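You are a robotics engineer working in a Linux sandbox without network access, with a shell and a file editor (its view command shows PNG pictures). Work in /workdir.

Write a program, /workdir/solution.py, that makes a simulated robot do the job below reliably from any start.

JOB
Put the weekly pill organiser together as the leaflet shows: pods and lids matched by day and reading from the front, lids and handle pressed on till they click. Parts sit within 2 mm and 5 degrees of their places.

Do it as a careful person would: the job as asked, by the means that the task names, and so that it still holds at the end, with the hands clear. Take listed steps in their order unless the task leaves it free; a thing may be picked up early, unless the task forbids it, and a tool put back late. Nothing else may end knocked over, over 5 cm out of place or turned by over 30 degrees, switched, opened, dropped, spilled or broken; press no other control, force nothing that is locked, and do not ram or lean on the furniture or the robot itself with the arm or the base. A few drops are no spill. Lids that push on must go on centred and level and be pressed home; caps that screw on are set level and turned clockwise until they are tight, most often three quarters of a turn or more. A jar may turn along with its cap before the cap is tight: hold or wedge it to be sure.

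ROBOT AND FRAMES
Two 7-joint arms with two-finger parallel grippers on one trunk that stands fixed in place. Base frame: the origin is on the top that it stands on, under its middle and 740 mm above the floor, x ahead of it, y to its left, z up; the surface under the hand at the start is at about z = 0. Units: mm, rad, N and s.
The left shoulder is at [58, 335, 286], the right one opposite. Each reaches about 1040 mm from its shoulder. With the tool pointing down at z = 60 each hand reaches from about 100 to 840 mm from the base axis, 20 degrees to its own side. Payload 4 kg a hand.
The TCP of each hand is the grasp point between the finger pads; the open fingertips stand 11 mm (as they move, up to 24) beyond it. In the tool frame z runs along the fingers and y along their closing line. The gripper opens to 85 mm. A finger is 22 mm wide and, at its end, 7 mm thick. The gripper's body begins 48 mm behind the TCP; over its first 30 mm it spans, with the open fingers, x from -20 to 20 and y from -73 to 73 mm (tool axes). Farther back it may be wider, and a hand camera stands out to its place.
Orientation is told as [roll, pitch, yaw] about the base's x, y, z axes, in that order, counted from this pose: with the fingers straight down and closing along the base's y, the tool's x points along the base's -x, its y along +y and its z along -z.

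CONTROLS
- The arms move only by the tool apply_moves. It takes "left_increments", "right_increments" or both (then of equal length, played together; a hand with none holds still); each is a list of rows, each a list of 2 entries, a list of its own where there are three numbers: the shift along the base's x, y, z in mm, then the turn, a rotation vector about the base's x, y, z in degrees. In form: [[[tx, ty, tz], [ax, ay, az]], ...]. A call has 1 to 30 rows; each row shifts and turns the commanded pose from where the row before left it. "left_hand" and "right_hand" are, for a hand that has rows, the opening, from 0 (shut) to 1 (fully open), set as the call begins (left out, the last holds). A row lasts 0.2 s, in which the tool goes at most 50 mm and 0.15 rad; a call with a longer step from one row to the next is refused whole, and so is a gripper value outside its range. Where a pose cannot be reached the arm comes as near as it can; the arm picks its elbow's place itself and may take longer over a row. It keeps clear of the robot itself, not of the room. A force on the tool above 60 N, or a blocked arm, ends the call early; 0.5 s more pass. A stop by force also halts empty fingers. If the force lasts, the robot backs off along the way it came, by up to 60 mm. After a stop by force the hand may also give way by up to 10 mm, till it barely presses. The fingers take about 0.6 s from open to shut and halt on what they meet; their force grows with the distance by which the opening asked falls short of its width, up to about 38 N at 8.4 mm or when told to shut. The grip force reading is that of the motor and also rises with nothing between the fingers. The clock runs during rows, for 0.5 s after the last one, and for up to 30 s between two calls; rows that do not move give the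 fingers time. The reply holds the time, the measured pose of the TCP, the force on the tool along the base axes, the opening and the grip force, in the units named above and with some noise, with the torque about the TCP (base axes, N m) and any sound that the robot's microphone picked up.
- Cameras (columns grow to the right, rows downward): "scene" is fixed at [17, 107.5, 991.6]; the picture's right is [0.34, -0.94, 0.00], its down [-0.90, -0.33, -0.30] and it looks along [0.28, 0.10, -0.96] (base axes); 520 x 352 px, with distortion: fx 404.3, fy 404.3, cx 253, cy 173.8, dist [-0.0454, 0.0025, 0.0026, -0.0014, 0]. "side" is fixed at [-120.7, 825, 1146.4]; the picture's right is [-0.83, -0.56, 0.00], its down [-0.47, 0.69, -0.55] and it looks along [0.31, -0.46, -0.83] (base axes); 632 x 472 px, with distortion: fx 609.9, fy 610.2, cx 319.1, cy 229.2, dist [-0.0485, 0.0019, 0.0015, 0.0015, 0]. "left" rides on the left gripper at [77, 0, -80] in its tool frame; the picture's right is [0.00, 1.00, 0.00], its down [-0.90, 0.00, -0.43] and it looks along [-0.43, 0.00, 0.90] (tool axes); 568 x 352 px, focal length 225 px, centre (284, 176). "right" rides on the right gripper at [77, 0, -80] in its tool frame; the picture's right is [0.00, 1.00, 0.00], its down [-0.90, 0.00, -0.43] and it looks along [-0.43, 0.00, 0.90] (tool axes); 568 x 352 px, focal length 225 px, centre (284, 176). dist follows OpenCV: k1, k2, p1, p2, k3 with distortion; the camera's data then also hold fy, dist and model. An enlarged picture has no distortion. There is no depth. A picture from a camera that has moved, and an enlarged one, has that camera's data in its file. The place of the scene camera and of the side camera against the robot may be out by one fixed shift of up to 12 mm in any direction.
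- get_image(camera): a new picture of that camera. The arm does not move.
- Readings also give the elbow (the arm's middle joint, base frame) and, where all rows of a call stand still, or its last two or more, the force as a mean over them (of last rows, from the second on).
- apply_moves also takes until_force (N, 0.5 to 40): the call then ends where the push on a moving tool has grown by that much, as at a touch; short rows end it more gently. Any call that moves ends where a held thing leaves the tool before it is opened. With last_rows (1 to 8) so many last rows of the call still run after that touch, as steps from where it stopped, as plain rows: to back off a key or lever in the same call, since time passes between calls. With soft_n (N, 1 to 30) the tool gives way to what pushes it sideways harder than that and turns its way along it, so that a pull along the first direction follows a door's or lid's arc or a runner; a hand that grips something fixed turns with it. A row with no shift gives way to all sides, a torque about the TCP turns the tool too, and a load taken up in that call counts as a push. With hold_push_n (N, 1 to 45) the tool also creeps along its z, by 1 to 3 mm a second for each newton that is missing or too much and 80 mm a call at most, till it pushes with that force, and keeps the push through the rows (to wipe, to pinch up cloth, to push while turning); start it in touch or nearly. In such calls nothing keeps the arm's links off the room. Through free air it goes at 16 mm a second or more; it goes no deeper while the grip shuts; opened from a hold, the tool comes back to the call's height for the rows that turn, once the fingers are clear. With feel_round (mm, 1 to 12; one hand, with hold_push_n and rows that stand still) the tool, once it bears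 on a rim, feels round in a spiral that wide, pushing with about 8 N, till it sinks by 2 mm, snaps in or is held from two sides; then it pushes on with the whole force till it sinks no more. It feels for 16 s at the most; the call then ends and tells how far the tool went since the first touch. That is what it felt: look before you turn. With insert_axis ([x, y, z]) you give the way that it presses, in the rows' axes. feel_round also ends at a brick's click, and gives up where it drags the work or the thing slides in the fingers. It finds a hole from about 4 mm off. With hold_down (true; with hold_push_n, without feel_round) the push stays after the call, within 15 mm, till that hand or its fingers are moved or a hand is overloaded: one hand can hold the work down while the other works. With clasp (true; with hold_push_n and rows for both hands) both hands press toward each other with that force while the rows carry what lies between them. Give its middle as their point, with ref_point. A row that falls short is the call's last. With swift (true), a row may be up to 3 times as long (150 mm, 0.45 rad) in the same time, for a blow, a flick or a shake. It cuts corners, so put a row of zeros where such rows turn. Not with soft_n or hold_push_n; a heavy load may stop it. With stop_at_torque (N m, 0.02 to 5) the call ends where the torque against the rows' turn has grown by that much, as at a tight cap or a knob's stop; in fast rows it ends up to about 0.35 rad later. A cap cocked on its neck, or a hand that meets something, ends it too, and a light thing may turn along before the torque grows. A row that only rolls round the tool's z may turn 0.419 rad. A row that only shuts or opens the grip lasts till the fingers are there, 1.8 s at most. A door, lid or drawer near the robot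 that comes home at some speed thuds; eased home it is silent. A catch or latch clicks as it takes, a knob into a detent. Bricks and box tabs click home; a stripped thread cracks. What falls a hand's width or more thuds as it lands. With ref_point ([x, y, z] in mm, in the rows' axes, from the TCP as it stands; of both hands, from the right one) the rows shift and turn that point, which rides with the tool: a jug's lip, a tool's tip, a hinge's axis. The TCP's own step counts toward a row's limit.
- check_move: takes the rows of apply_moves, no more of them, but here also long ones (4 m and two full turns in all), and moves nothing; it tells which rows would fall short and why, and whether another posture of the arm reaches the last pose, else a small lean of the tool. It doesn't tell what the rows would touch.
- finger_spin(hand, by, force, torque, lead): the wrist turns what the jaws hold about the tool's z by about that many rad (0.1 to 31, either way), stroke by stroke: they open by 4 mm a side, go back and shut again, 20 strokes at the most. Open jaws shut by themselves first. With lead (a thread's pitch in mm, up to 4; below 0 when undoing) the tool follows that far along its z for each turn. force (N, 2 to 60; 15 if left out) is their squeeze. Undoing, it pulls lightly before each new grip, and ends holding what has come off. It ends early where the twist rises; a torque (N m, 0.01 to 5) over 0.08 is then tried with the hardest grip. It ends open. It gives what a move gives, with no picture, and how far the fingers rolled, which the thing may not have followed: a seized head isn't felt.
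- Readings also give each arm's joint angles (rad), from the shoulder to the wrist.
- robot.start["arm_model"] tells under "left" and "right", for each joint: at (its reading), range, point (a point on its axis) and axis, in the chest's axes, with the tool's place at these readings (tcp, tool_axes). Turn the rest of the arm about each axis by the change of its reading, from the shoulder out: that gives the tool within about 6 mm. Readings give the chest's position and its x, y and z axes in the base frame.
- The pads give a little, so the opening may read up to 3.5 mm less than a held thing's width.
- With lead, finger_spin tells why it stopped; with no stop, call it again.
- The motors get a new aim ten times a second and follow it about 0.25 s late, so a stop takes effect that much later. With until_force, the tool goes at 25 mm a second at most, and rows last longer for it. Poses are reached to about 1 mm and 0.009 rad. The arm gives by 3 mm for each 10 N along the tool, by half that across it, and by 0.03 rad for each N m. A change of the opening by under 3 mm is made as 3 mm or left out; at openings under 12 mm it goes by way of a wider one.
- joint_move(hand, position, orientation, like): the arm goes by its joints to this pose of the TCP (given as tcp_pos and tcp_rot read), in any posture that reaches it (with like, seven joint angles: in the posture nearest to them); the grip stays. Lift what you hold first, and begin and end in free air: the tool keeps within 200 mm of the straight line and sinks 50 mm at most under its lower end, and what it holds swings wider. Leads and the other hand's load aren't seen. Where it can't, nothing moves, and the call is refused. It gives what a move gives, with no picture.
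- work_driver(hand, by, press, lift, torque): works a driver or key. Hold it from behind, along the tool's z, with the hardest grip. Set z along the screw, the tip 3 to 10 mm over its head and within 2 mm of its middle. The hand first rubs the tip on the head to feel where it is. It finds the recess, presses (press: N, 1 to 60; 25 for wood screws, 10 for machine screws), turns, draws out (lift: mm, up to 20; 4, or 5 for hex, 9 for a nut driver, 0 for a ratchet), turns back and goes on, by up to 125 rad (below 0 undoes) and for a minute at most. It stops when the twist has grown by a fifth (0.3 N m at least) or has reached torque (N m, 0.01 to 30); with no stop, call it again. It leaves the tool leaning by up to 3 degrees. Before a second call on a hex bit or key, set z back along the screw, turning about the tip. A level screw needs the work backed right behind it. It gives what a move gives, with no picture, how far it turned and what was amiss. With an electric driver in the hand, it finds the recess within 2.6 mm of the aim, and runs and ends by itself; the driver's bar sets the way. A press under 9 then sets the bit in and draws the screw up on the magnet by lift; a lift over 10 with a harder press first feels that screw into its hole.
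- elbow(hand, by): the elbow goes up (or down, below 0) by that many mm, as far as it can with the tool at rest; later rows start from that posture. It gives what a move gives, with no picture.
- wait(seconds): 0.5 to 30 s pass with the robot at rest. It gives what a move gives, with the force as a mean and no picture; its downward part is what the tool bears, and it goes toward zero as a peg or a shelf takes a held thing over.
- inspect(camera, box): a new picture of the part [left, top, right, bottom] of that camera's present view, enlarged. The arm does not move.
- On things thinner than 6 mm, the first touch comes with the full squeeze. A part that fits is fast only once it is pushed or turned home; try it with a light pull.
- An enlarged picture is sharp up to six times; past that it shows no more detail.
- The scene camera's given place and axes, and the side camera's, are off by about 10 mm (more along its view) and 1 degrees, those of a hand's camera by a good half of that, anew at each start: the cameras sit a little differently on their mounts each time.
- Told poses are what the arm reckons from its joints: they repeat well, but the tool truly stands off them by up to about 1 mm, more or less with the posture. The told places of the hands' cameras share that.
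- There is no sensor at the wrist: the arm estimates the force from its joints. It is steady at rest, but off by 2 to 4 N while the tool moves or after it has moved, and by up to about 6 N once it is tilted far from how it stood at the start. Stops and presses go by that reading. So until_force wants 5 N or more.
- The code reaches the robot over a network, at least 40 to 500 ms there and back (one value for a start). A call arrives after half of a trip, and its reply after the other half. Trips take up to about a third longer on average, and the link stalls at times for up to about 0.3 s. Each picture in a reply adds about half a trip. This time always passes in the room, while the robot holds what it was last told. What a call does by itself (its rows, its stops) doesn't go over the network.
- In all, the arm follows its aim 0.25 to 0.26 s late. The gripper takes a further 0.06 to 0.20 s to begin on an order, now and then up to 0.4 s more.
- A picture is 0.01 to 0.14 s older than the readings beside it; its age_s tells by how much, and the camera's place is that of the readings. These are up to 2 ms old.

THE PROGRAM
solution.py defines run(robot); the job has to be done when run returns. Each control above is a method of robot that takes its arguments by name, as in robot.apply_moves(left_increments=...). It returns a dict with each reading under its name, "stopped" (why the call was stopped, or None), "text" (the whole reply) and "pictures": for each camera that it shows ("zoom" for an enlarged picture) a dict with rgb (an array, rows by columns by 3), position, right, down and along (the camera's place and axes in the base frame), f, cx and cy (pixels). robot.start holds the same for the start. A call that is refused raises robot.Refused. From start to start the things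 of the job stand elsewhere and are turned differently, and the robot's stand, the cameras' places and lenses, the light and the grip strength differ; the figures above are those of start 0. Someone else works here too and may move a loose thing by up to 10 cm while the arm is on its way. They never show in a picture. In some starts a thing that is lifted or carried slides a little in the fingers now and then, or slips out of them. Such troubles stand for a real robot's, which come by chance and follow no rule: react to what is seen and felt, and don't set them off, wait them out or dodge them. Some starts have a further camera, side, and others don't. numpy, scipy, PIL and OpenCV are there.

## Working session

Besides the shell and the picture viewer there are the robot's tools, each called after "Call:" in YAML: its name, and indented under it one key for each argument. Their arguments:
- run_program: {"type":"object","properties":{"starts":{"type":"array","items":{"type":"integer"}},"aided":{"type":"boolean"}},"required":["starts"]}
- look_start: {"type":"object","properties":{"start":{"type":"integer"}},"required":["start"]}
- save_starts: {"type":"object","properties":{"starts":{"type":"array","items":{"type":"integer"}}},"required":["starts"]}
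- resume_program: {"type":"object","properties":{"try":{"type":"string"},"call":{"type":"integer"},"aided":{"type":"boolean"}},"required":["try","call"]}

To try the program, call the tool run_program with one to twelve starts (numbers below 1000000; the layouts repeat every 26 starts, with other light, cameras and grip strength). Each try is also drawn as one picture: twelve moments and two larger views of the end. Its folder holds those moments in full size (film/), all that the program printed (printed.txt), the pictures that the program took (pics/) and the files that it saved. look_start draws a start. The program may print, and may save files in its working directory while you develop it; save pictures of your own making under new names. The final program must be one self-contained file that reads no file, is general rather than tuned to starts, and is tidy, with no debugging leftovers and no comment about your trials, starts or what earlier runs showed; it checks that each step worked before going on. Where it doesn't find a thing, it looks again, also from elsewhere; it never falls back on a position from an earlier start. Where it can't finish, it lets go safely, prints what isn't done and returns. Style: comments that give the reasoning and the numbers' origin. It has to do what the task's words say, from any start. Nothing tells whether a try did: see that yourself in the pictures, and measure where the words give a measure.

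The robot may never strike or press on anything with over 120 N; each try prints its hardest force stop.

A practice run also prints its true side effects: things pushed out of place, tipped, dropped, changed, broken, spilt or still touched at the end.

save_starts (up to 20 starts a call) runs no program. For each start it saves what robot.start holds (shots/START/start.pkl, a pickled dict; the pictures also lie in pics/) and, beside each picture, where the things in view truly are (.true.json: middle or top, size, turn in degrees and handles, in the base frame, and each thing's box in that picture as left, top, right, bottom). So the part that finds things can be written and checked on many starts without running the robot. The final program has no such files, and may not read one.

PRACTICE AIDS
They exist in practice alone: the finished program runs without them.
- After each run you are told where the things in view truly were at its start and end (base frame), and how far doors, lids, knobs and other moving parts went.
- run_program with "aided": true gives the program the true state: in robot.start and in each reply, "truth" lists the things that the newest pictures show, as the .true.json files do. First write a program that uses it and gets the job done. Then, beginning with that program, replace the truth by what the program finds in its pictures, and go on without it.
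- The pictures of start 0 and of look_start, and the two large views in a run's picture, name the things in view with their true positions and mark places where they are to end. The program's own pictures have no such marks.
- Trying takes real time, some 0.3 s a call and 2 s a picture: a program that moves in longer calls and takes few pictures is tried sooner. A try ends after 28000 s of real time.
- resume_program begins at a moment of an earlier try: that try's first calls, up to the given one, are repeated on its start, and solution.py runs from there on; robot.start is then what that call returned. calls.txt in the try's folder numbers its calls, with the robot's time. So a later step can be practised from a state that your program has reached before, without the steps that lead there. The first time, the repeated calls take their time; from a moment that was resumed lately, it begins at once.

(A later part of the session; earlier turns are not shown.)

Call:
run_program:
  starts: [136,162,145,118,122,124,125,128,123,106,107,113]

```text
start 136: the program ran to its end; ended at 909 s after 643 calls; force stops 0; side effects: none; picture: runs/025_start136/film.png
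truly, at the start (base frame, mm): pill caddy middle [154.0, 117.0, 9.0], turned 90.0 degrees; red day pod middle [138.0, 411.0, 14.0], turned -88.0 degrees; orange day pod middle [530.0, 467.0, 14.0], turned -63.0 degrees; yellow day pod middle [255.0, 370.0, 14.0], turned -77.0 degrees; green day pod middle [278.0, 498.0, 14.0], turned -68.0 degrees; blue day pod middle [352.0, 512.0, 14.0], turned -61.0 degrees; purple day pod middle [307.0, 278.0, 14.0], turned -120.0 degrees; pink day pod middle [392.0, 439.0, 14.0], turned 7.0 degrees; red pod lid middle [325.0, -95.0, 7.0], turned 96.0 degrees; orange pod lid middle [341.0, 121.0, 7.0], turned -80.0 degrees; yellow pod lid middle [357.0, 49.0, 7.0], turned -79.0 degrees; green pod lid middle [240.0, 8.0, 7.0], turned -109.0 degrees; blue pod lid middle [451.0, -12.0, 7.0], turned -68.0 degrees; purple pod lid middle [472.0, -83.0, 7.0], turned -59.0 degrees; pink pod lid middle [172.0, -101.0, 7.0], turned -117.0 degrees; caddy handle middle [447.0, 187.0, 32.0], turned -102.0 degrees
truly, at the end (base frame, mm): pill caddy middle [185.0, 136.0, 9.0], turned 90.0 degrees; red day pod middle [179.0, 28.0, 19.0], turned 90.0 degrees; orange day pod middle [179.0, 64.0, 19.0], turned 90.0 degrees; yellow day pod middle [179.0, 100.0, 19.0], turned 90.0 degrees; green day pod middle [179.0, 136.0, 19.0], turned 90.0 degrees; blue day pod middle [179.0, 172.0, 19.0], turned 90.0 degrees; purple day pod middle [179.0, 208.0, 19.0], turned 90.0 degrees; pink day pod middle [180.0, 243.0, 19.0], turned 90.0 degrees; red pod lid middle [179.0, 28.0, 35.0], turned 90.0 degrees; orange pod lid middle [179.0, 64.0, 35.0], turned 90.0 degrees; yellow pod lid middle [179.0, 100.0, 35.0], turned 90.0 degrees; green pod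 lid middle [179.0, 136.0, 35.0], turned 90.0 degrees; blue pod lid middle [179.0, 172.0, 35.0], turned 90.0 degrees; purple pod lid middle [179.0, 208.0, 35.0], turned 90.0 degrees; pink pod lid middle [180.0, 243.0, 35.0], turned 90.0 degrees; caddy handle middle [179.0, 136.0, 37.0], turned -90.0 degrees
The organiser is together.

start 162: the program ran to its end; ended at 901 s after 653 calls; force stops 0; side effects: none; picture: runs/025_start162/film.png
truly, at the start (base frame, mm): pill caddy middle [154.0, 117.0, 9.0], turned 90.0 degrees; red day pod middle [138.0, 411.0, 14.0], turned -88.0 degrees; orange day pod middle [530.0, 467.0, 14.0], turned -63.0 degrees; yellow day pod middle [255.0, 370.0, 14.0], turned -77.0 degrees; green day pod middle [278.0, 498.0, 14.0], turned -68.0 degrees; blue day pod middle [352.0, 512.0, 14.0], turned -61.0 degrees; purple day pod middle [307.0, 278.0, 14.0], turned -120.0 degrees; pink day pod middle [392.0, 439.0, 14.0], turned 7.0 degrees; red pod lid middle [325.0, -95.0, 7.0], turned 96.0 degrees; orange pod lid middle [341.0, 121.0, 7.0], turned -80.0 degrees; yellow pod lid middle [357.0, 49.0, 7.0], turned -79.0 degrees; green pod lid middle [240.0, 8.0, 7.0], turned -109.0 degrees; blue pod lid middle [451.0, -12.0, 7.0], turned -68.0 degrees; purple pod lid middle [472.0, -83.0, 7.0], turned -59.0 degrees; pink pod lid middle [172.0, -101.0, 7.0], turned -117.0 degrees; caddy handle middle [447.0, 187.0, 32.0], turned -102.0 degrees
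truly, at the end (base frame, mm): pill caddy middle [187.0, 134.0, 9.0], turned 90.0 degrees; red day pod middle [181.0, 26.0, 19.0], turned 90.0 degrees; orange day pod middle [181.0, 61.0, 19.0], turned 90.0 degrees; yellow day pod middle [181.0, 98.0, 19.0], turned 90.0 degrees; green day pod middle [181.0, 134.0, 19.0], turned 90.0 degrees; blue day pod middle [181.0, 170.0, 19.0], turned 90.0 degrees; purple day pod middle [182.0, 206.0, 19.0], turned 90.0 degrees; pink day pod middle [182.0, 242.0, 19.0], turned 90.0 degrees; red pod lid middle [181.0, 26.0, 35.0], turned 90.0 degrees; orange pod lid middle [181.0, 61.0, 35.0], turned 90.0 degrees; yellow pod lid middle [181.0, 98.0, 35.0], turned 90.0 degrees; green pod lid middle [181.0, 134.0, 35.0], turned 90.0 degrees; blue pod lid middle [181.0, 170.0, 35.0], turned 90.0 degrees; purple pod lid middle [182.0, 206.0, 35.0], turned 90.0 degrees; pink pod lid middle [182.0, 242.0, 35.0], turned 90.0 degrees; caddy handle middle [181.0, 134.0, 37.0], turned -90.0 degrees
MON pod: the MON pod slipped out of the fingers
The organiser is together.

start 145: the program ran to its end; ended at 1019 s after 642 calls; force stops 0; side effects: none; picture: runs/025_start145/film.png
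truly, at the start (base frame, mm): pill caddy middle [175.0, -300.0, 9.0], turned 83.0 degrees; red day pod middle [212.0, -31.0, 14.0], turned -55.0 degrees; orange day pod middle [537.0, -40.0, 14.0], turned -111.0 degrees; yellow day pod middle [221.0, -93.0, 14.0], turned -92.0 degrees; green day pod middle [331.0, -24.0, 14.0], turned -66.0 degrees; blue day pod middle [454.0, -7.0, 14.0], turned -100.0 degrees; purple day pod middle [396.0, -207.0, 14.0], turned 0.0 degrees; pink day pod middle [353.0, -124.0, 14.0], turned -70.0 degrees; red pod lid middle [322.0, -624.0, 7.0], turned -129.0 degrees; orange pod lid middle [432.0, -423.0, 7.0], turned -64.0 degrees; yellow pod lid middle [168.0, -500.0, 7.0], turned -115.0 degrees; green pod lid middle [286.0, -444.0, 7.0], turned -83.0 degrees; blue pod lid middle [400.0, -510.0, 7.0], turned -51.0 degrees; purple pod lid middle [494.0, -578.0, 7.0], turned -88.0 degrees; pink pod lid middle [234.0, -603.0, 7.0], turned -85.0 degrees; caddy handle middle [343.0, -323.0, 32.0], turned -88.0 degrees
truly, at the end (base frame, mm): pill caddy middle [213.0, -298.0, 9.0], turned 83.0 degrees; red day pod middle [195.0, -404.0, 19.0], turned 83.0 degrees; orange day pod middle [199.0, -369.0, 19.0], turned 83.0 degrees; yellow day pod middle [203.0, -333.0, 19.0], turned 83.0 degrees; green day pod middle [207.0, -297.0, 19.0], turned 83.0 degrees; blue day pod middle [211.0, -261.0, 19.0], turned 83.0 degrees; purple day pod middle [216.0, -225.0, 19.0], turned 83.0 degrees; pink day pod middle [220.0, -190.0, 19.0], turned 84.0 degrees; red pod lid middle [195.0, -404.0, 35.0], turned 83.0 degrees; orange pod lid middle [199.0, -369.0, 35.0], turned 83.0 degrees; yellow pod lid middle [203.0, -333.0, 35.0], turned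 83.0 degrees; green pod lid middle [207.0, -297.0, 35.0], turned 83.0 degrees; blue pod lid middle [211.0, -261.0, 35.0], turned 84.0 degrees; purple pod lid middle [216.0, -225.0, 35.0], turned 83.0 degrees; pink pod lid middle [220.0, -190.0, 35.0], turned 84.0 degrees; caddy handle middle [207.0, -297.0, 37.0], turned -97.0 degrees
The organiser is together.

start 118: the program ran to its end; ended at 821 s after 685 calls; force stops 0; side effects: none; picture: runs/025_start118/film.png
truly, at the start (base frame, mm): pill caddy middle [226.0, 283.0, 9.0], turned -119.0 degrees; red day pod middle [372.0, 527.0, 14.0], turned 59.0 degrees; orange day pod middle [623.0, 299.0, 14.0], turned -119.0 degrees; yellow day pod middle [383.0, 250.0, 14.0], turned -145.0 degrees; green day pod middle [404.0, 437.0, 14.0], turned -51.0 degrees; blue day pod middle [505.0, 388.0, 14.0], turned -114.0 degrees; purple day pod middle [427.0, 355.0, 14.0], turned -123.0 degrees; pink day pod middle [512.0, 262.0, 14.0], turned -146.0 degrees; red pod lid middle [97.0, 19.0, 7.0], turned -117.0 degrees; orange pod lid middle [265.0, -17.0, 7.0], turned 145.0 degrees; yellow pod lid middle [83.0, 126.0, 7.0], turned -122.0 degrees; green pod lid middle [202.0, 29.0, 7.0], turned -111.0 degrees; blue pod lid middle [227.0, -118.0, 7.0], turned -106.0 degrees; purple pod lid middle [147.0, -58.0, 7.0], turned -112.0 degrees; pink pod lid middle [7.0, 154.0, 7.0], turned 68.0 degrees; caddy handle middle [396.0, 120.0, 32.0], turned -149.0 degrees
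truly, at the end (base frame, mm): pill caddy middle [224.0, 284.0, 9.0], turned -119.0 degrees; red day pod middle [283.0, 375.0, 19.0], turned -119.0 degrees; orange day pod middle [265.0, 344.0, 19.0], turned -119.0 degrees; yellow day pod middle [247.0, 313.0, 19.0], turned -119.0 degrees; green day pod middle [229.0, 281.0, 19.0], turned -119.0 degrees; blue day pod middle [212.0, 249.0, 19.0], turned -119.0 degrees; purple day pod middle [194.0, 218.0, 19.0], turned -119.0 degrees; pink day pod middle [177.0, 187.0, 19.0], turned -119.0 degrees; red pod lid middle [283.0, 375.0, 35.0], turned -119.0 degrees; orange pod lid middle [265.0, 344.0, 35.0], turned -119.0 degrees; yellow pod lid middle [247.0, 313.0, 35.0], turned -119.0 degrees; green pod lid middle [229.0, 281.0, 35.0], turned -119.0 degrees; blue pod lid middle [212.0, 249.0, 35.0], turned -119.0 degrees; purple pod lid middle [194.0, 218.0, 35.0], turned -119.0 degrees; pink pod lid middle [177.0, 187.0, 35.0], turned -119.0 degrees; caddy handle middle [230.0, 281.0, 37.0], turned -119.0 degrees
TUE pod: the TUE pod is no longer where it was
The organiser is together.

start 122: the program ran to its end; ended at 722 s after 528 calls; force stops 0; side effects: none; picture: runs/025_start122/film.png
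truly, at the start (base frame, mm): pill caddy middle [233.0, -31.0, 9.0], turned -7.0 degrees; red day pod middle [152.0, 310.0, 14.0], turned -109.0 degrees; orange day pod middle [484.0, 314.0, 14.0], turned 65.0 degrees; yellow day pod middle [167.0, 116.0, 14.0], turned -84.0 degrees; green day pod middle [254.0, 330.0, 14.0], turned -68.0 degrees; blue day pod middle [363.0, 357.0, 14.0], turned -89.0 degrees; purple day pod middle [276.0, 230.0, 14.0], turned -15.0 degrees; pink day pod middle [376.0, 238.0, 14.0], turned -92.0 degrees; red pod lid middle [325.0, -211.0, 7.0], turned -85.0 degrees; orange pod lid middle [403.0, -155.0, 7.0], turned -105.0 degrees; yellow pod lid middle [196.0, -132.0, 7.0], turned -111.0 degrees; green pod lid middle [323.0, -124.0, 7.0], turned -74.0 degrees; blue pod lid middle [518.0, -217.0, 7.0], turned 138.0 degrees; purple pod lid middle [381.0, -279.0, 7.0], turned -101.0 degrees; pink pod lid middle [260.0, -272.0, 7.0], turned -66.0 degrees; caddy handle middle [440.0, 73.0, 32.0], turned -85.0 degrees
truly, at the end (base frame, mm): pill caddy middle [234.0, -30.0, 9.0], turned -7.0 degrees; red day pod middle [127.0, -10.0, 19.0], turned -7.0 degrees; orange day pod middle [163.0, -15.0, 19.0], turned -7.0 degrees; yellow day pod middle [199.0, -19.0, 19.0], turned -7.0 degrees; green day pod middle [235.0, -24.0, 19.0], turned -7.0 degrees; blue day pod middle [270.0, -28.0, 19.0], turned -7.0 degrees; purple day pod middle [306.0, -33.0, 19.0], turned -7.0 degrees; pink day pod middle [342.0, -37.0, 19.0], turned -7.0 degrees; red pod lid middle [127.0, -10.0, 35.0], turned -7.0 degrees; orange pod lid middle [163.0, -15.0, 35.0], turned -7.0 degrees; yellow pod lid middle [199.0, -19.0, 35.0], turned -7.0 degrees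; green pod lid middle [235.0, -24.0, 35.0], turned -7.0 degrees; blue pod lid middle [270.0, -28.0, 35.0], turned -7.0 degrees; purple pod lid middle [306.0, -33.0, 35.0], turned -7.0 degrees; pink pod lid middle [342.0, -37.0, 35.0], turned -7.0 degrees; caddy handle middle [234.0, -24.0, 37.0], turned -7.0 degrees
The organiser is together.

start 124: the program ran to its end; ended at 1249 s after 729 calls; force stops 0; side effects: none; picture: runs/025_start124/film.png
truly, at the start (base frame, mm): pill caddy middle [171.0, 159.0, 9.0], turned 175.0 degrees; red day pod middle [166.0, 314.0, 14.0], turned -96.0 degrees; orange day pod middle [505.0, 391.0, 14.0], turned -131.0 degrees; yellow day pod middle [143.0, 254.0, 14.0], turned -116.0 degrees; green day pod middle [267.0, 409.0, 14.0], turned -115.0 degrees; blue day pod middle [352.0, 372.0, 14.0], turned -100.0 degrees; purple day pod middle [281.0, 304.0, 14.0], turned -109.0 degrees; pink day pod middle [460.0, 262.0, 14.0], turned -121.0 degrees; red pod lid middle [333.0, -200.0, 7.0], turned -120.0 degrees; orange pod lid middle [478.0, 6.0, 7.0], turned -104.0 degrees; yellow pod lid middle [119.0, -6.0, 7.0], turned -76.0 degrees; green pod lid middle [206.0, 13.0, 7.0], turned -76.0 degrees; blue pod lid middle [490.0, -163.0, 7.0], turned -69.0 degrees; purple pod lid middle [302.0, -39.0, 7.0], turned -101.0 degrees; pink pod lid middle [144.0, -163.0, 7.0], turned -75.0 degrees; caddy handle middle [418.0, 72.0, 32.0], turned -87.0 degrees
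truly, at the end (base frame, mm): pill caddy middle [179.0, 153.0, 9.0], turned 174.0 degrees; red day pod middle [285.0, 136.0, 19.0], turned 174.0 degrees; orange day pod middle [250.0, 140.0, 19.0], turned 174.0 degrees; yellow day pod middle [214.0, 144.0, 19.0], turned 174.0 degrees; green day pod middle [178.0, 148.0, 19.0], turned 174.0 degrees; blue day pod middle [143.0, 152.0, 19.0], turned 174.0 degrees; purple day pod middle [107.0, 156.0, 19.0], turned 174.0 degrees; pink day pod middle [71.0, 160.0, 19.0], turned 174.0 degrees; red pod lid middle [285.0, 136.0, 35.0], turned 173.0 degrees; orange pod lid middle [250.0, 140.0, 35.0], turned 174.0 degrees; yellow pod lid middle [214.0, 144.0, 35.0], turned 173.0 degrees; green pod lid middle [178.0, 148.0, 35.0], turned 174.0 degrees; blue pod lid middle [143.0, 152.0, 35.0], turned 174.0 degrees; purple pod lid middle [107.0, 156.0, 35.0], turned 174.0 degrees; pink pod lid middle [71.0, 160.0, 35.0], turned 174.0 degrees; caddy handle middle [178.0, 148.0, 37.0], turned 174.0 degrees
TUE pod: the TUE pod slipped out of the fingers
FRI lid: the FRI lid doesn't go in
The organiser is together.

start 125: the program ran to its end; ended at 1058 s after 676 calls; force stops 0; side effects: none; picture: runs/025_start125/film.png
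truly, at the start (base frame, mm): pill caddy middle [305.0, 111.0, 9.0], turned 79.0 degrees; red day pod middle [168.0, 322.0, 14.0], turned -98.0 degrees; orange day pod middle [483.0, 381.0, 14.0], turned 93.0 degrees; yellow day pod middle [193.0, 255.0, 14.0], turned -72.0 degrees; green day pod middle [337.0, 398.0, 14.0], turned -106.0 degrees; blue day pod middle [486.0, 287.0, 14.0], turned -3.0 degrees; purple day pod middle [316.0, 316.0, 14.0], turned -68.0 degrees; pink day pod middle [425.0, 296.0, 14.0], turned -97.0 degrees; red pod lid middle [323.0, -212.0, 7.0], turned -161.0 degrees; orange pod lid middle [423.0, -103.0, 7.0], turned -18.0 degrees; yellow pod lid middle [193.0, -40.0, 7.0], turned -125.0 degrees; green pod lid middle [315.0, -106.0, 7.0], turned -105.0 degrees; blue pod lid middle [429.0, -229.0, 7.0], turned -94.0 degrees; purple pod lid middle [400.0, -166.0, 7.0], turned -90.0 degrees; pink pod lid middle [169.0, -155.0, 7.0], turned -119.0 degrees; caddy handle middle [460.0, 98.0, 32.0], turned -98.0 degrees
truly, at the end (base frame, mm): pill caddy middle [305.0, 111.0, 9.0], turned 78.0 degrees; red day pod middle [278.0, 7.0, 19.0], turned 78.0 degrees; orange day pod middle [286.0, 42.0, 19.0], turned 79.0 degrees; yellow day pod middle [293.0, 77.0, 19.0], turned 78.0 degrees; green day pod middle [300.0, 112.0, 19.0], turned 78.0 degrees; blue day pod middle [307.0, 148.0, 19.0], turned 78.0 degrees; purple day pod middle [314.0, 183.0, 19.0], turned 79.0 degrees; pink day pod middle [322.0, 219.0, 19.0], turned 78.0 degrees; red pod lid middle [278.0, 7.0, 35.0], turned 78.0 degrees; orange pod lid middle [286.0, 42.0, 35.0], turned 79.0 degrees; yellow pod lid middle [293.0, 77.0, 35.0], turned 78.0 degrees; green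 pod lid middle [300.0, 112.0, 35.0], turned 78.0 degrees; blue pod lid middle [307.0, 148.0, 35.0], turned 78.0 degrees; purple pod lid middle [314.0, 183.0, 35.0], turned 79.0 degrees; pink pod lid middle [322.0, 219.0, 35.0], turned 79.0 degrees; caddy handle middle [300.0, 113.0, 37.0], turned -102.0 degrees
FRI lid: the FRI lid slipped out of the fingers
FRI lid: the FRI lid slipped out of the fingers
The organiser is together.

start 128: the program ran to its end; ended at 681 s after 503 calls; force stops 0; side effects: none; picture: runs/025_start128/film.png
truly, at the start (base frame, mm): pill caddy middle [196.0, 120.0, 9.0], turned -69.0 degrees; red day pod middle [251.0, 382.0, 14.0], turned -149.0 degrees; orange day pod middle [527.0, 370.0, 14.0], turned -97.0 degrees; yellow day pod middle [224.0, 315.0, 14.0], turned -82.0 degrees; green day pod middle [333.0, 393.0, 14.0], turned -106.0 degrees; blue day pod middle [440.0, 381.0, 14.0], turned -77.0 degrees; purple day pod middle [360.0, 310.0, 14.0], turned -73.0 degrees; pink day pod middle [441.0, 312.0, 14.0], turned -164.0 degrees; red pod lid middle [332.0, -210.0, 7.0], turned -78.0 degrees; orange pod lid middle [404.0, -75.0, 7.0], turned -74.0 degrees; yellow pod lid middle [208.0, -85.0, 7.0], turned -109.0 degrees; green pod lid middle [318.0, -89.0, 7.0], turned -92.0 degrees; blue pod lid middle [545.0, -146.0, 7.0], turned -86.0 degrees; purple pod lid middle [437.0, -150.0, 7.0], turned -82.0 degrees; pink pod lid middle [197.0, -160.0, 7.0], turned 168.0 degrees; caddy handle middle [426.0, 109.0, 32.0], turned -64.0 degrees
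truly, at the end (base frame, mm): pill caddy middle [197.0, 121.0, 9.0], turned -68.0 degrees; red day pod middle [163.0, 224.0, 19.0], turned -68.0 degrees; orange day pod middle [176.0, 190.0, 19.0], turned -68.0 degrees; yellow day pod middle [189.0, 157.0, 19.0], turned -68.0 degrees; green day pod middle [203.0, 123.0, 19.0], turned -68.0 degrees; blue day pod middle [216.0, 90.0, 19.0], turned -68.0 degrees; purple day pod middle [229.0, 56.0, 19.0], turned -68.0 degrees; pink day pod middle [243.0, 22.0, 19.0], turned -68.0 degrees; red pod lid middle [163.0, 224.0, 35.0], turned -68.0 degrees; orange pod lid middle [176.0, 190.0, 35.0], turned -68.0 degrees; yellow pod lid middle [189.0, 157.0, 35.0], turned -68.0 degrees; green pod lid middle [203.0, 123.0, 35.0], turned -68.0 degrees; blue pod lid middle [216.0, 90.0, 35.0], turned -68.0 degrees; purple pod lid middle [229.0, 56.0, 35.0], turned -68.0 degrees; pink pod lid middle [243.0, 22.0, 35.0], turned -68.0 degrees; caddy handle middle [203.0, 123.0, 37.0], turned -68.0 degrees
The organiser is together.

start 123: the program ran to its end; ended at 828 s after 538 calls; force stops 0; side effects: none; picture: runs/025_start123/film.png
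truly, at the start (base frame, mm): pill caddy middle [323.0, -54.0, 9.0], turned -99.0 degrees; red day pod middle [138.0, 245.0, 14.0], turned 158.0 degrees; orange day pod middle [497.0, 203.0, 14.0], turned -121.0 degrees; yellow day pod middle [223.0, 141.0, 14.0], turned -60.0 degrees; green day pod middle [260.0, 236.0, 14.0], turned -77.0 degrees; blue day pod middle [349.0, 255.0, 14.0], turned -96.0 degrees; purple day pod middle [325.0, 180.0, 14.0], turned -96.0 degrees; pink day pod middle [400.0, 136.0, 14.0], turned -79.0 degrees; red pod lid middle [273.0, -376.0, 7.0], turned -91.0 degrees; orange pod lid middle [481.0, -186.0, 7.0], turned -21.0 degrees; yellow pod lid middle [163.0, -271.0, 7.0], turned -102.0 degrees; green pod lid middle [202.0, -172.0, 7.0], turned -70.0 degrees; blue pod lid middle [483.0, -272.0, 7.0], turned 76.0 degrees; purple pod lid middle [344.0, -266.0, 7.0], turned -64.0 degrees; pink pod lid middle [169.0, -335.0, 7.0], turned -94.0 degrees; caddy handle middle [424.0, -70.0, 32.0], turned -93.0 degrees
truly, at the end (base frame, mm): pill caddy middle [326.0, -56.0, 9.0], turned -98.0 degrees; red day pod middle [348.0, 50.0, 19.0], turned -98.0 degrees; orange day pod middle [343.0, 15.0, 19.0], turned -98.0 degrees; yellow day pod middle [338.0, -22.0, 19.0], turned -98.0 degrees; green day pod middle [332.0, -57.0, 19.0], turned -98.0 degrees; blue day pod middle [327.0, -92.0, 19.0], turned -99.0 degrees; purple day pod middle [322.0, -128.0, 19.0], turned -98.0 degrees; pink day pod middle [317.0, -164.0, 19.0], turned -99.0 degrees; red pod lid middle [348.0, 50.0, 35.0], turned -98.0 degrees; orange pod lid middle [343.0, 15.0, 35.0], turned -98.0 degrees; yellow pod lid middle [338.0, -22.0, 35.0], turned -98.0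 degrees; green pod lid middle [332.0, -57.0, 35.0], turned -98.0 degrees; blue pod lid middle [327.0, -92.0, 35.0], turned -99.0 degrees; purple pod lid middle [322.0, -128.0, 35.0], turned -98.0 degrees; pink pod lid middle [317.0, -164.0, 35.0], turned -99.0 degrees; caddy handle middle [332.0, -57.0, 37.0], turned -98.0 degrees
The organiser is together.

start 106: the program ran to its end; ended at 694 s after 522 calls; force stops 0; side effects: none; picture: runs/025_start106/film.png
truly, at the start (base frame, mm): pill caddy middle [262.0, 182.0, 9.0], turned -89.0 degrees; red day pod middle [139.0, 472.0, 14.0], turned -124.0 degrees; orange day pod middle [493.0, 489.0, 14.0], turned -99.0 degrees; yellow day pod middle [165.0, 329.0, 14.0], turned -110.0 degrees; green day pod middle [234.0, 488.0, 14.0], turned -107.0 degrees; blue day pod middle [310.0, 541.0, 14.0], turned -59.0 degrees; purple day pod middle [233.0, 424.0, 14.0], turned -113.0 degrees; pink day pod middle [415.0, 453.0, 14.0], turned -83.0 degrees; red pod lid middle [320.0, -73.0, 7.0], turned -102.0 degrees; orange pod lid middle [412.0, 20.0, 7.0], turned -74.0 degrees; yellow pod lid middle [162.0, 14.0, 7.0], turned -83.0 degrees; green pod lid middle [340.0, -6.0, 7.0], turned -74.0 degrees; blue pod lid middle [485.0, -101.0, 7.0], turned -89.0 degrees; purple pod lid middle [310.0, -137.0, 7.0], turned -97.0 degrees; pink pod lid middle [235.0, -42.0, 7.0], turned -106.0 degrees; caddy handle middle [398.0, 235.0, 32.0], turned -61.0 degrees
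truly, at the end (base frame, mm): pill caddy middle [262.0, 181.0, 9.0], turned -89.0 degrees; red day pod middle [266.0, 289.0, 19.0], turned -89.0 degrees; orange day pod middle [267.0, 253.0, 19.0], turned -89.0 degrees; yellow day pod middle [268.0, 217.0, 19.0], turned -89.0 degrees; green day pod middle [268.0, 181.0, 19.0], turned -89.0 degrees; blue day pod middle [269.0, 145.0, 19.0], turned -89.0 degrees; purple day pod middle [270.0, 109.0, 19.0], turned -89.0 degrees; pink day pod middle [271.0, 73.0, 19.0], turned -89.0 degrees; red pod lid middle [266.0, 289.0, 35.0], turned -89.0 degrees; orange pod lid middle [267.0, 253.0, 35.0], turned -89.0 degrees; yellow pod lid middle [268.0, 217.0, 35.0], turned -89.0 degrees; green pod lid middle [268.0, 181.0, 35.0], turned -89.0 degrees; blue pod lid middle [269.0, 145.0, 35.0], turned -89.0 degrees; purple pod lid middle [270.0, 109.0, 35.0], turned -89.0 degrees; pink pod lid middle [271.0, 73.0, 35.0], turned -89.0 degrees; caddy handle middle [268.0, 181.0, 37.0], turned -89.0 degrees
The organiser is together.

start 107: the program ran to its end; ended at 1051 s after 679 calls; force stops 0; side effects: none; picture: runs/025_start107/film.png
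truly, at the start (base frame, mm): pill caddy middle [173.0, 118.0, 9.0], turned -4.0 degrees; red day pod middle [177.0, 358.0, 14.0], turned -79.0 degrees; orange day pod middle [443.0, 361.0, 14.0], turned -71.0 degrees; yellow day pod middle [71.0, 227.0, 14.0], turned -95.0 degrees; green day pod middle [274.0, 402.0, 14.0], turned 146.0 degrees; blue day pod middle [352.0, 392.0, 14.0], turned -86.0 degrees; purple day pod middle [315.0, 238.0, 14.0], turned -95.0 degrees; pink day pod middle [311.0, 293.0, 14.0], turned -82.0 degrees; red pod lid middle [289.0, -213.0, 7.0], turned -85.0 degrees; orange pod lid middle [262.0, -31.0, 7.0], turned -110.0 degrees; yellow pod lid middle [119.0, -38.0, 7.0], turned -118.0 degrees; green pod lid middle [345.0, -48.0, 7.0], turned -119.0 degrees; blue pod lid middle [351.0, -117.0, 7.0], turned -84.0 degrees; purple pod lid middle [429.0, -187.0, 7.0], turned -125.0 degrees; pink pod lid middle [140.0, -210.0, 7.0], turned -57.0 degrees; caddy handle middle [411.0, 77.0, 32.0], turned -93.0 degrees
truly, at the end (base frame, mm): pill caddy middle [173.0, 117.0, 9.0], turned -4.0 degrees; red day pod middle [66.0, 131.0, 19.0], turned -4.0 degrees; orange day pod middle [102.0, 128.0, 19.0], turned -4.0 degrees; yellow day pod middle [138.0, 126.0, 19.0], turned -4.0 degrees; green day pod middle [173.0, 123.0, 19.0], turned -4.0 degrees; blue day pod middle [209.0, 121.0, 19.0], turned -4.0 degrees; purple day pod middle [246.0, 118.0, 19.0], turned -4.0 degrees; pink day pod middle [282.0, 115.0, 19.0], turned -4.0 degrees; red pod lid middle [66.0, 131.0, 35.0], turned -4.0 degrees; orange pod lid middle [102.0, 128.0, 35.0], turned -4.0 degrees; yellow pod lid middle [138.0, 126.0, 35.0], turned -4.0 degrees;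 green pod lid middle [173.0, 123.0, 35.0], turned -4.0 degrees; blue pod lid middle [209.0, 121.0, 35.0], turned -4.0 degrees; purple pod lid middle [246.0, 118.0, 35.0], turned -4.0 degrees; pink pod lid middle [282.0, 115.0, 35.0], turned -4.0 degrees; caddy handle middle [174.0, 123.0, 37.0], turned 176.0 degrees
THU pod: the THU pod slipped out of the fingers
The organiser is together.

start 113: the program ran to its end; ended at 906 s after 536 calls; force stops 0; side effects: none; picture: runs/025_start113/film.png
truly, at the start (base frame, mm): pill caddy middle [206.0, 10.0, 9.0], turned 137.0 degrees; red day pod middle [251.0, 304.0, 14.0], turned -66.0 degrees; orange day pod middle [370.0, 331.0, 14.0], turned -105.0 degrees; yellow day pod middle [198.0, 224.0, 14.0], turned 46.0 degrees; green day pod middle [328.0, 274.0, 14.0], turned -99.0 degrees; blue day pod middle [513.0, 248.0, 14.0], turned -79.0 degrees; purple day pod middle [293.0, 216.0, 14.0], turned -96.0 degrees; pink day pod middle [416.0, 247.0, 14.0], turned -98.0 degrees; red pod lid middle [319.0, -286.0, 7.0], turned -129.0 degrees; orange pod lid middle [399.0, -194.0, 7.0], turned -91.0 degrees; yellow pod lid middle [200.0, -222.0, 7.0], turned -90.0 degrees; green pod lid middle [296.0, -183.0, 7.0], turned -78.0 degrees; blue pod lid middle [479.0, -283.0, 7.0], turned -97.0 degrees; purple pod lid middle [487.0, -204.0, 7.0], turned -168.0 degrees; pink pod lid middle [198.0, -311.0, 7.0], turned -86.0 degrees; caddy handle middle [416.0, 26.0, 32.0], turned -85.0 degrees
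truly, at the end (base frame, mm): pill caddy middle [208.0, 11.0, 9.0], turned 137.0 degrees; red day pod middle [284.0, -66.0, 19.0], turned 137.0 degrees; orange day pod middle [257.0, -42.0, 19.0], turned 137.0 degrees; yellow day pod middle [231.0, -17.0, 19.0], turned 137.0 degrees; green day pod middle [204.0, 7.0, 19.0], turned 137.0 degrees; blue day pod middle [178.0, 32.0, 19.0], turned 137.0 degrees; purple day pod middle [151.0, 55.0, 19.0], turned 137.0 degrees; pink day pod middle [125.0, 80.0, 19.0], turned 137.0 degrees; red pod lid middle [284.0, -66.0, 35.0], turned 137.0 degrees; orange pod lid middle [257.0, -42.0, 35.0], turned 137.0 degrees; yellow pod lid middle [231.0, -17.0, 35.0], turned 137.0 degrees; green pod lid middle [204.0, 7.0, 35.0], turned 137.0 degrees; blue pod lid middle [178.0, 32.0, 35.0], turned 137.0 degrees; purple pod lid middle [151.0, 55.0, 35.0], turned 137.0 degrees; pink pod lid middle [125.0, 80.0, 35.0], turned 137.0 degrees; caddy handle middle [204.0, 7.0, 37.0], turned -43.0 degrees
TUE pod: the TUE pod is no longer where it was
The organiser is together.
```

```bash
cd /workdir; cat > /tmp/m.py <<'E'
import numpy as np
# caddy x y yaw | pods MON..SUN (the lids were reported at the same x, y) | handle
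D={136:"185 136 90 179 28 179 64 179 100 179 136 179 172 179 208 180 243 179 136",
162:"187 134 90 181 26 181 61 181 98 181 134 181 170 182 206 182 242 181 134",
145:"213 -298 83 195 -404 199 -369 203 -333 207 -297 211 -261 216 -225 220 -190 207 -297",
118:"224 284 -119 283 375 265 344 247 313 229 281 212 249 194 218 177 187 230 281",
122:"234 -30 -7 127 -10 163 -15 199 -19 235 -24 270 -28 306 -33 342 -37 234 -24",
124:"179 153 174 285 136 250 140 214 144 178 148 143 152 107 156 71 160 178 148",
125:"305 111 78 278 7 286 42 293 77 300 112 307 148 314 183 322 219 300 113",
128:"197 121 -68 163 224 176 190 189 157 203 123 216 90 229 56 243 22 203 123",
123:"326 -56 -98 348 50 343 15 338 -22 332 -57 327 -92 322 -128 317 -164 332 -57",
106:"262 181 -89 266 289 267 253 268 217 268 181 269 145 270 109 271 73 268 181",
107:"173 117 -4 66 131 102 128 138 126 173 123 209 121 246 118 282 115 174 123",
113:"208 11 137 284 -66 257 -42 231 -17 204 7 178 32 151 55 125 80 204 7"}
for s,t in D.items():
    v=np.array(t.split(),float); p=v[3::2]+1j*v[4::2]
    seats=v[0]+1j*v[1]+np.exp(1j*np.radians(v[2]))*(np.r_[36*(np.arange(7)-3),0]+6j)
    print(s,round(abs(p-seats).max(),1),end=' | ')
E
python3 /tmp/m.py; echo; cmp solution.py runs/025_start113/solution.py && echo same; grep -n -i -E "#.*(trial|start [0-9]|earlier run|practice|debug)|truth|pickle|print\(" solution.py
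cd runs/025_start124; for f in $(ls pics/*zoom.json | tail -22); do echo -n "$(basename $f .json):$(tr -d ' \n' < $f | sed 's/.*position":\[\([^]]*\)\].*/\1/; s/\.[0-9]//g') "; done
```

```text
136 1.4 | 162 1.0 | 145 1.2 | 118 1.5 | 122 1.0 | 124 1.7 | 125 1.8 | 128 1.1 | 123 1.3 | 106 1.1 | 107 1.0 | 113 1.5 | 
same
1860:        def shows_print(view):
2112:                print(f"{part.name}: {trouble}")
2136:        print("The organiser is together.")
2138:        print(f"Stopped: {trouble}. Not in place:", ", ".join(part.name for part in job.to_do()))
437_zoom:336,136,175 448_zoom:506,5,249 481_zoom:383,109,148 503_zoom:300,140,175 513_zoom:207,-6,249 535_zoom:246,-75,132 555_zoom:265,143,174 565_zoom:234,12,248 580_zoom:229,147,173 590_zoom:518,-163,249 604_zoom:195,151,174 617_zoom:193,151,174 629_zoom:191,150,178 640_zoom:200,82,150 662_zoom:197,148,175 672_zoom:330,-38,249 686_zoom:162,151,175 697_zoom:172,-163,250 726_zoom:165,-166,147 749_zoom:125,155,176 763_zoom:446,71,249 764_zoom:446,71,249 
```

View /workdir/runs/025_start124/film.png

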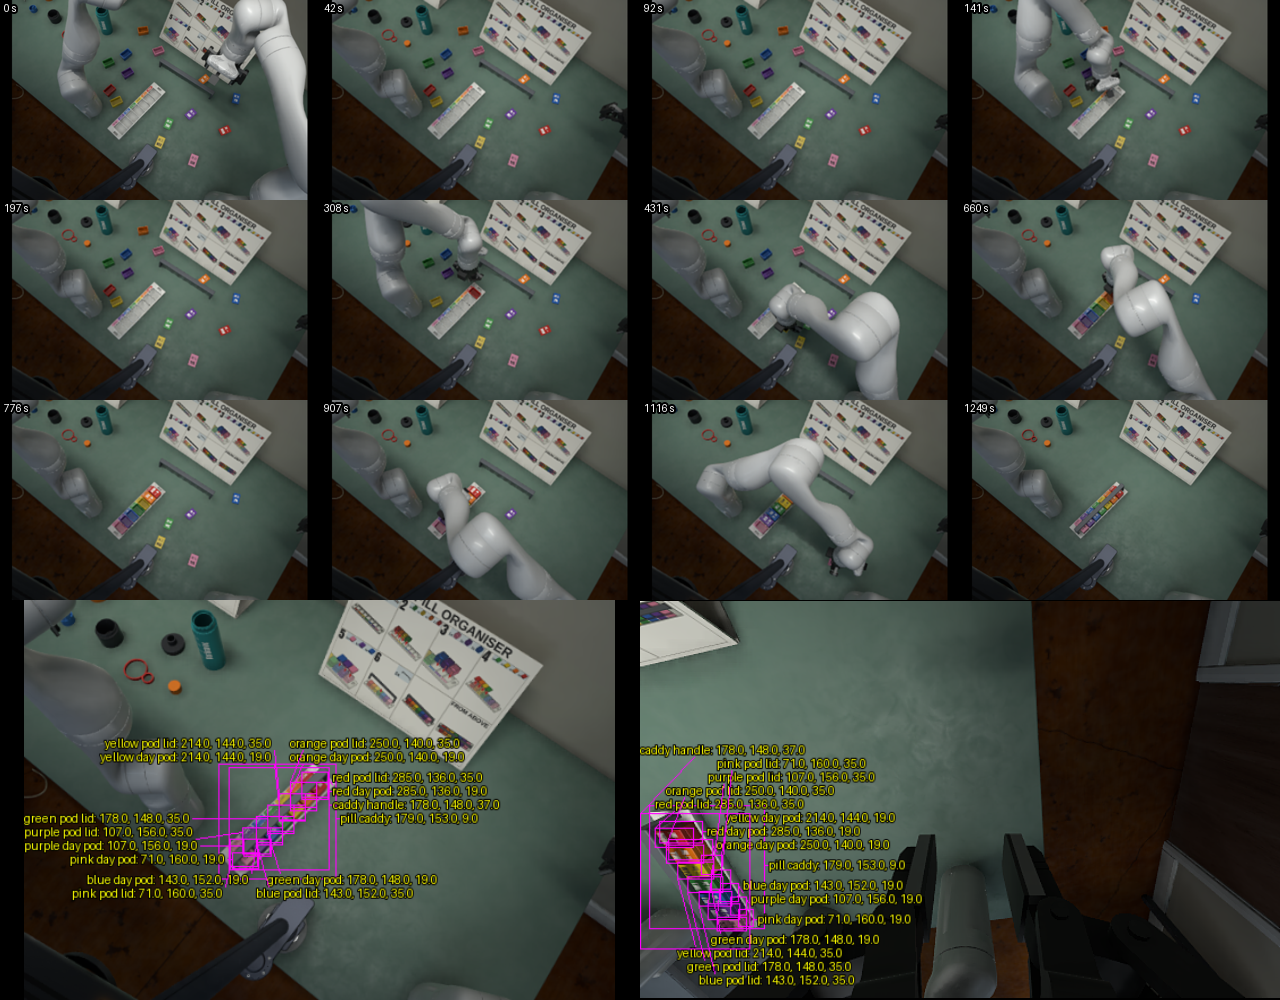

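```bash
cd /workdir/runs/025_start124/pics; python3 -c "
import cv2,numpy as np
r=lambda n:cv2.resize(cv2.imread(f'{n}_zoom.png'),(568,352))
cv2.imwrite('/tmp/a.png',np.vstack([np.hstack([r(604),r(617)]),np.hstack([r(629),r(662)])]))"
```

```text
(no output)
```

View /tmp/a.png

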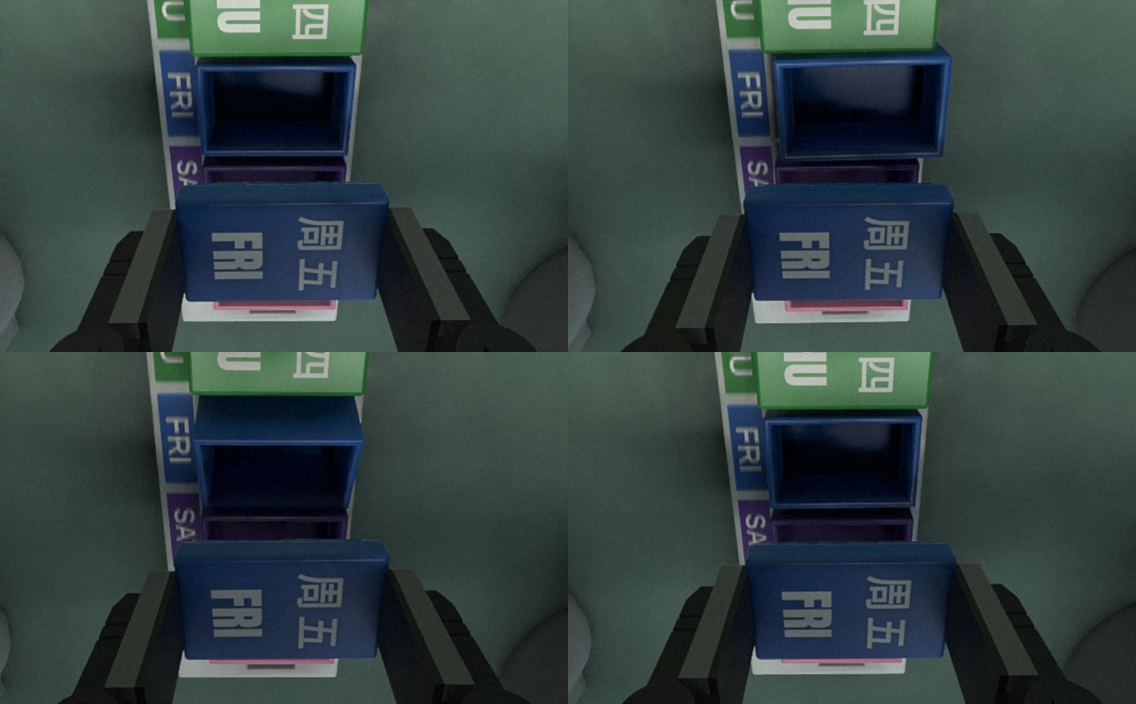

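```bash
cd /workdir/runs/025_start124; python3 - <<'E'
import glob
C=[l.split() for l in open('calls.txt')]
P=[c for c in C if c[3] in('get_image','inspect')]
F=sorted(int(f.split('/')[-1].split('_')[0]) for f in glob.glob('pics/*.png') if '/000_' not in f)
print(len(P),len(F))
n=int(P[F.index(604)][0])
for c in C[n-2:n+40]: print(*c,end=' | ')
E
```

```text
125 125
552 902.1 s get_image | 553 902.7 s inspect | 554 905.4 s apply_moves | 555 907.3 s apply_moves | 556 908.9 s apply_moves | 557 911.4 s apply_moves | 558 928.5 s apply_moves | 559 930.9 s apply_moves | 560 932.5 s apply_moves | 561 933.7 s apply_moves | 562 934.2 s check_move | 563 935.5 s apply_moves | 564 935.9 s get_image | 565 936.5 s inspect | 566 939.2 s apply_moves | 567 940.8 s apply_moves | 568 943.3 s apply_moves | 569 953.3 s apply_moves | 570 955.8 s apply_moves | 571 957.3 s apply_moves | 572 958.6 s apply_moves | 573 959.0 s check_move | 574 960.2 s apply_moves | 575 960.7 s get_image | 576 961.3 s inspect | 577 964.3 s apply_moves | 578 965.8 s apply_moves | 579 968.3 s apply_moves | 580 985.4 s apply_moves | 581 987.9 s apply_moves | 582 989.4 s apply_moves | 583 990.8 s apply_moves | 584 991.7 s check_move | 585 992.2 s check_move | 586 994.3 s apply_moves | 587 994.7 s inspect | 588 996.7 s apply_moves | 589 999.1 s apply_moves | 590 1000.7 s apply_moves | 591 1002.0 s apply_moves | 592 1003.4 s apply_moves | 593 1004.7 s apply_moves | 
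```

```bash
cd /workdir; cat > solution.py <<'E'
S=[[0.,0,0],[0.,0,0]]
def show(tag,r):
    print(tag,r['right_tcp_pos'],r['right_force'],r['right_ft_torque'],r['right_width'],r['stopped'],[l for l in r['text'].split('\n') if l.startswith('heard')])
def run(robot):
    show('start',robot.start)
    p=lambda f,**k: robot.apply_moves(right_increments=[S]*8,hold_push_n=f,insert_axis=[0,0,-1],**k)
    show('light',p(10)); robot.get_image(camera='right')
    show('feel',p(18,feel_round=3)); robot.get_image(camera='right')
    show('light',p(10))
    show('full',p(28)); robot.get_image(camera='right')
E
```

```text
(no output)
```

Call:
resume_program:
  try: "025_start124"
  call: 556
  aided: true

```text
start 124: the program ran to its end; ended at 935 s after 7 calls; force stops 0; side effects: week lid fri is still touched; picture: runs/026_start124/film.png
truly, at the start (base frame, mm): pill caddy middle [171.0, 159.0, 9.0], turned 175.0 degrees; red day pod middle [166.0, 314.0, 14.0], turned -96.0 degrees; orange day pod middle [505.0, 391.0, 14.0], turned -131.0 degrees; yellow day pod middle [143.0, 254.0, 14.0], turned -116.0 degrees; green day pod middle [267.0, 409.0, 14.0], turned -115.0 degrees; blue day pod middle [352.0, 372.0, 14.0], turned -100.0 degrees; purple day pod middle [281.0, 304.0, 14.0], turned -109.0 degrees; pink day pod middle [460.0, 262.0, 14.0], turned -121.0 degrees; red pod lid middle [333.0, -200.0, 7.0], turned -120.0 degrees; orange pod lid middle [478.0, 6.0, 7.0], turned -104.0 degrees; yellow pod lid middle [119.0, -6.0, 7.0], turned -76.0 degrees; green pod lid middle [206.0, 13.0, 7.0], turned -76.0 degrees; blue pod lid middle [490.0, -163.0, 7.0], turned -69.0 degrees; purple pod lid middle [302.0, -39.0, 7.0],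 turned -101.0 degrees; pink pod lid middle [144.0, -163.0, 7.0], turned -75.0 degrees; caddy handle middle [418.0, 72.0, 32.0], turned -87.0 degrees
truly, at the end (base frame, mm): pill caddy middle [173.0, 160.0, 9.0], turned 174.0 degrees; red day pod middle [280.0, 143.0, 19.0], turned 175.0 degrees; orange day pod middle [244.0, 147.0, 19.0], turned 175.0 degrees; yellow day pod middle [208.0, 150.0, 19.0], turned 175.0 degrees; green day pod middle [172.0, 154.0, 19.0], turned 175.0 degrees; blue day pod middle [137.0, 157.0, 19.0], turned 174.0 degrees; purple day pod middle [101.0, 161.0, 19.0], turned 175.0 degrees; pink day pod middle [64.0, 164.0, 19.0], turned 174.0 degrees; red pod lid middle [280.0, 143.0, 35.0], turned 174.0 degrees; orange pod lid middle [244.0, 147.0, 35.0], turned 175.0 degrees; yellow pod lid middle [208.0, 150.0, 35.0], turned 175.0 degrees; green pod lid middle [172.0, 154.0, 35.0], turned 175.0 degrees; blue pod lid middle [137.0, 157.0, 34.0], turned 175.0 degrees; purple pod lid middle [302.0, -39.0, 7.0], turned -101.0 degrees; caddy handle middle [418.0, 72.0, 32.0], turned -87.0 degrees; carry loop middle [264.0, 662.0, 4.0], turned -90.0 degrees
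start [135.9, 157.6, 58.3] [-0.3, 0.3, 2.3] [-0.13, -0.03, -0.12] 50.0 stopped in row 3 (right hand): the force on the tool changed by as much as was asked; the commanded pose now lies on the row's line, as far along as the tool got []
light [135.9, 157.8, 58.0] [-0.7, -1.9, 9.7] [-0.21, -0.02, -0.12] 50.0 None []
feel [137.0, 156.0, 58.2] [1.3, 4.6, 5.4] [-0.01, 0.13, -0.08] 50.0 None []
light [136.8, 155.9, 57.9] [0.8, 3.4, 9.2] [0.11, 0.17, -0.18] 50.0 None []
full [137.1, 157.0, 56.6] [-1.1, -0.7, 29.2] [-0.28, 0.02, -0.12] 50.0 None ['heard: snap']
```

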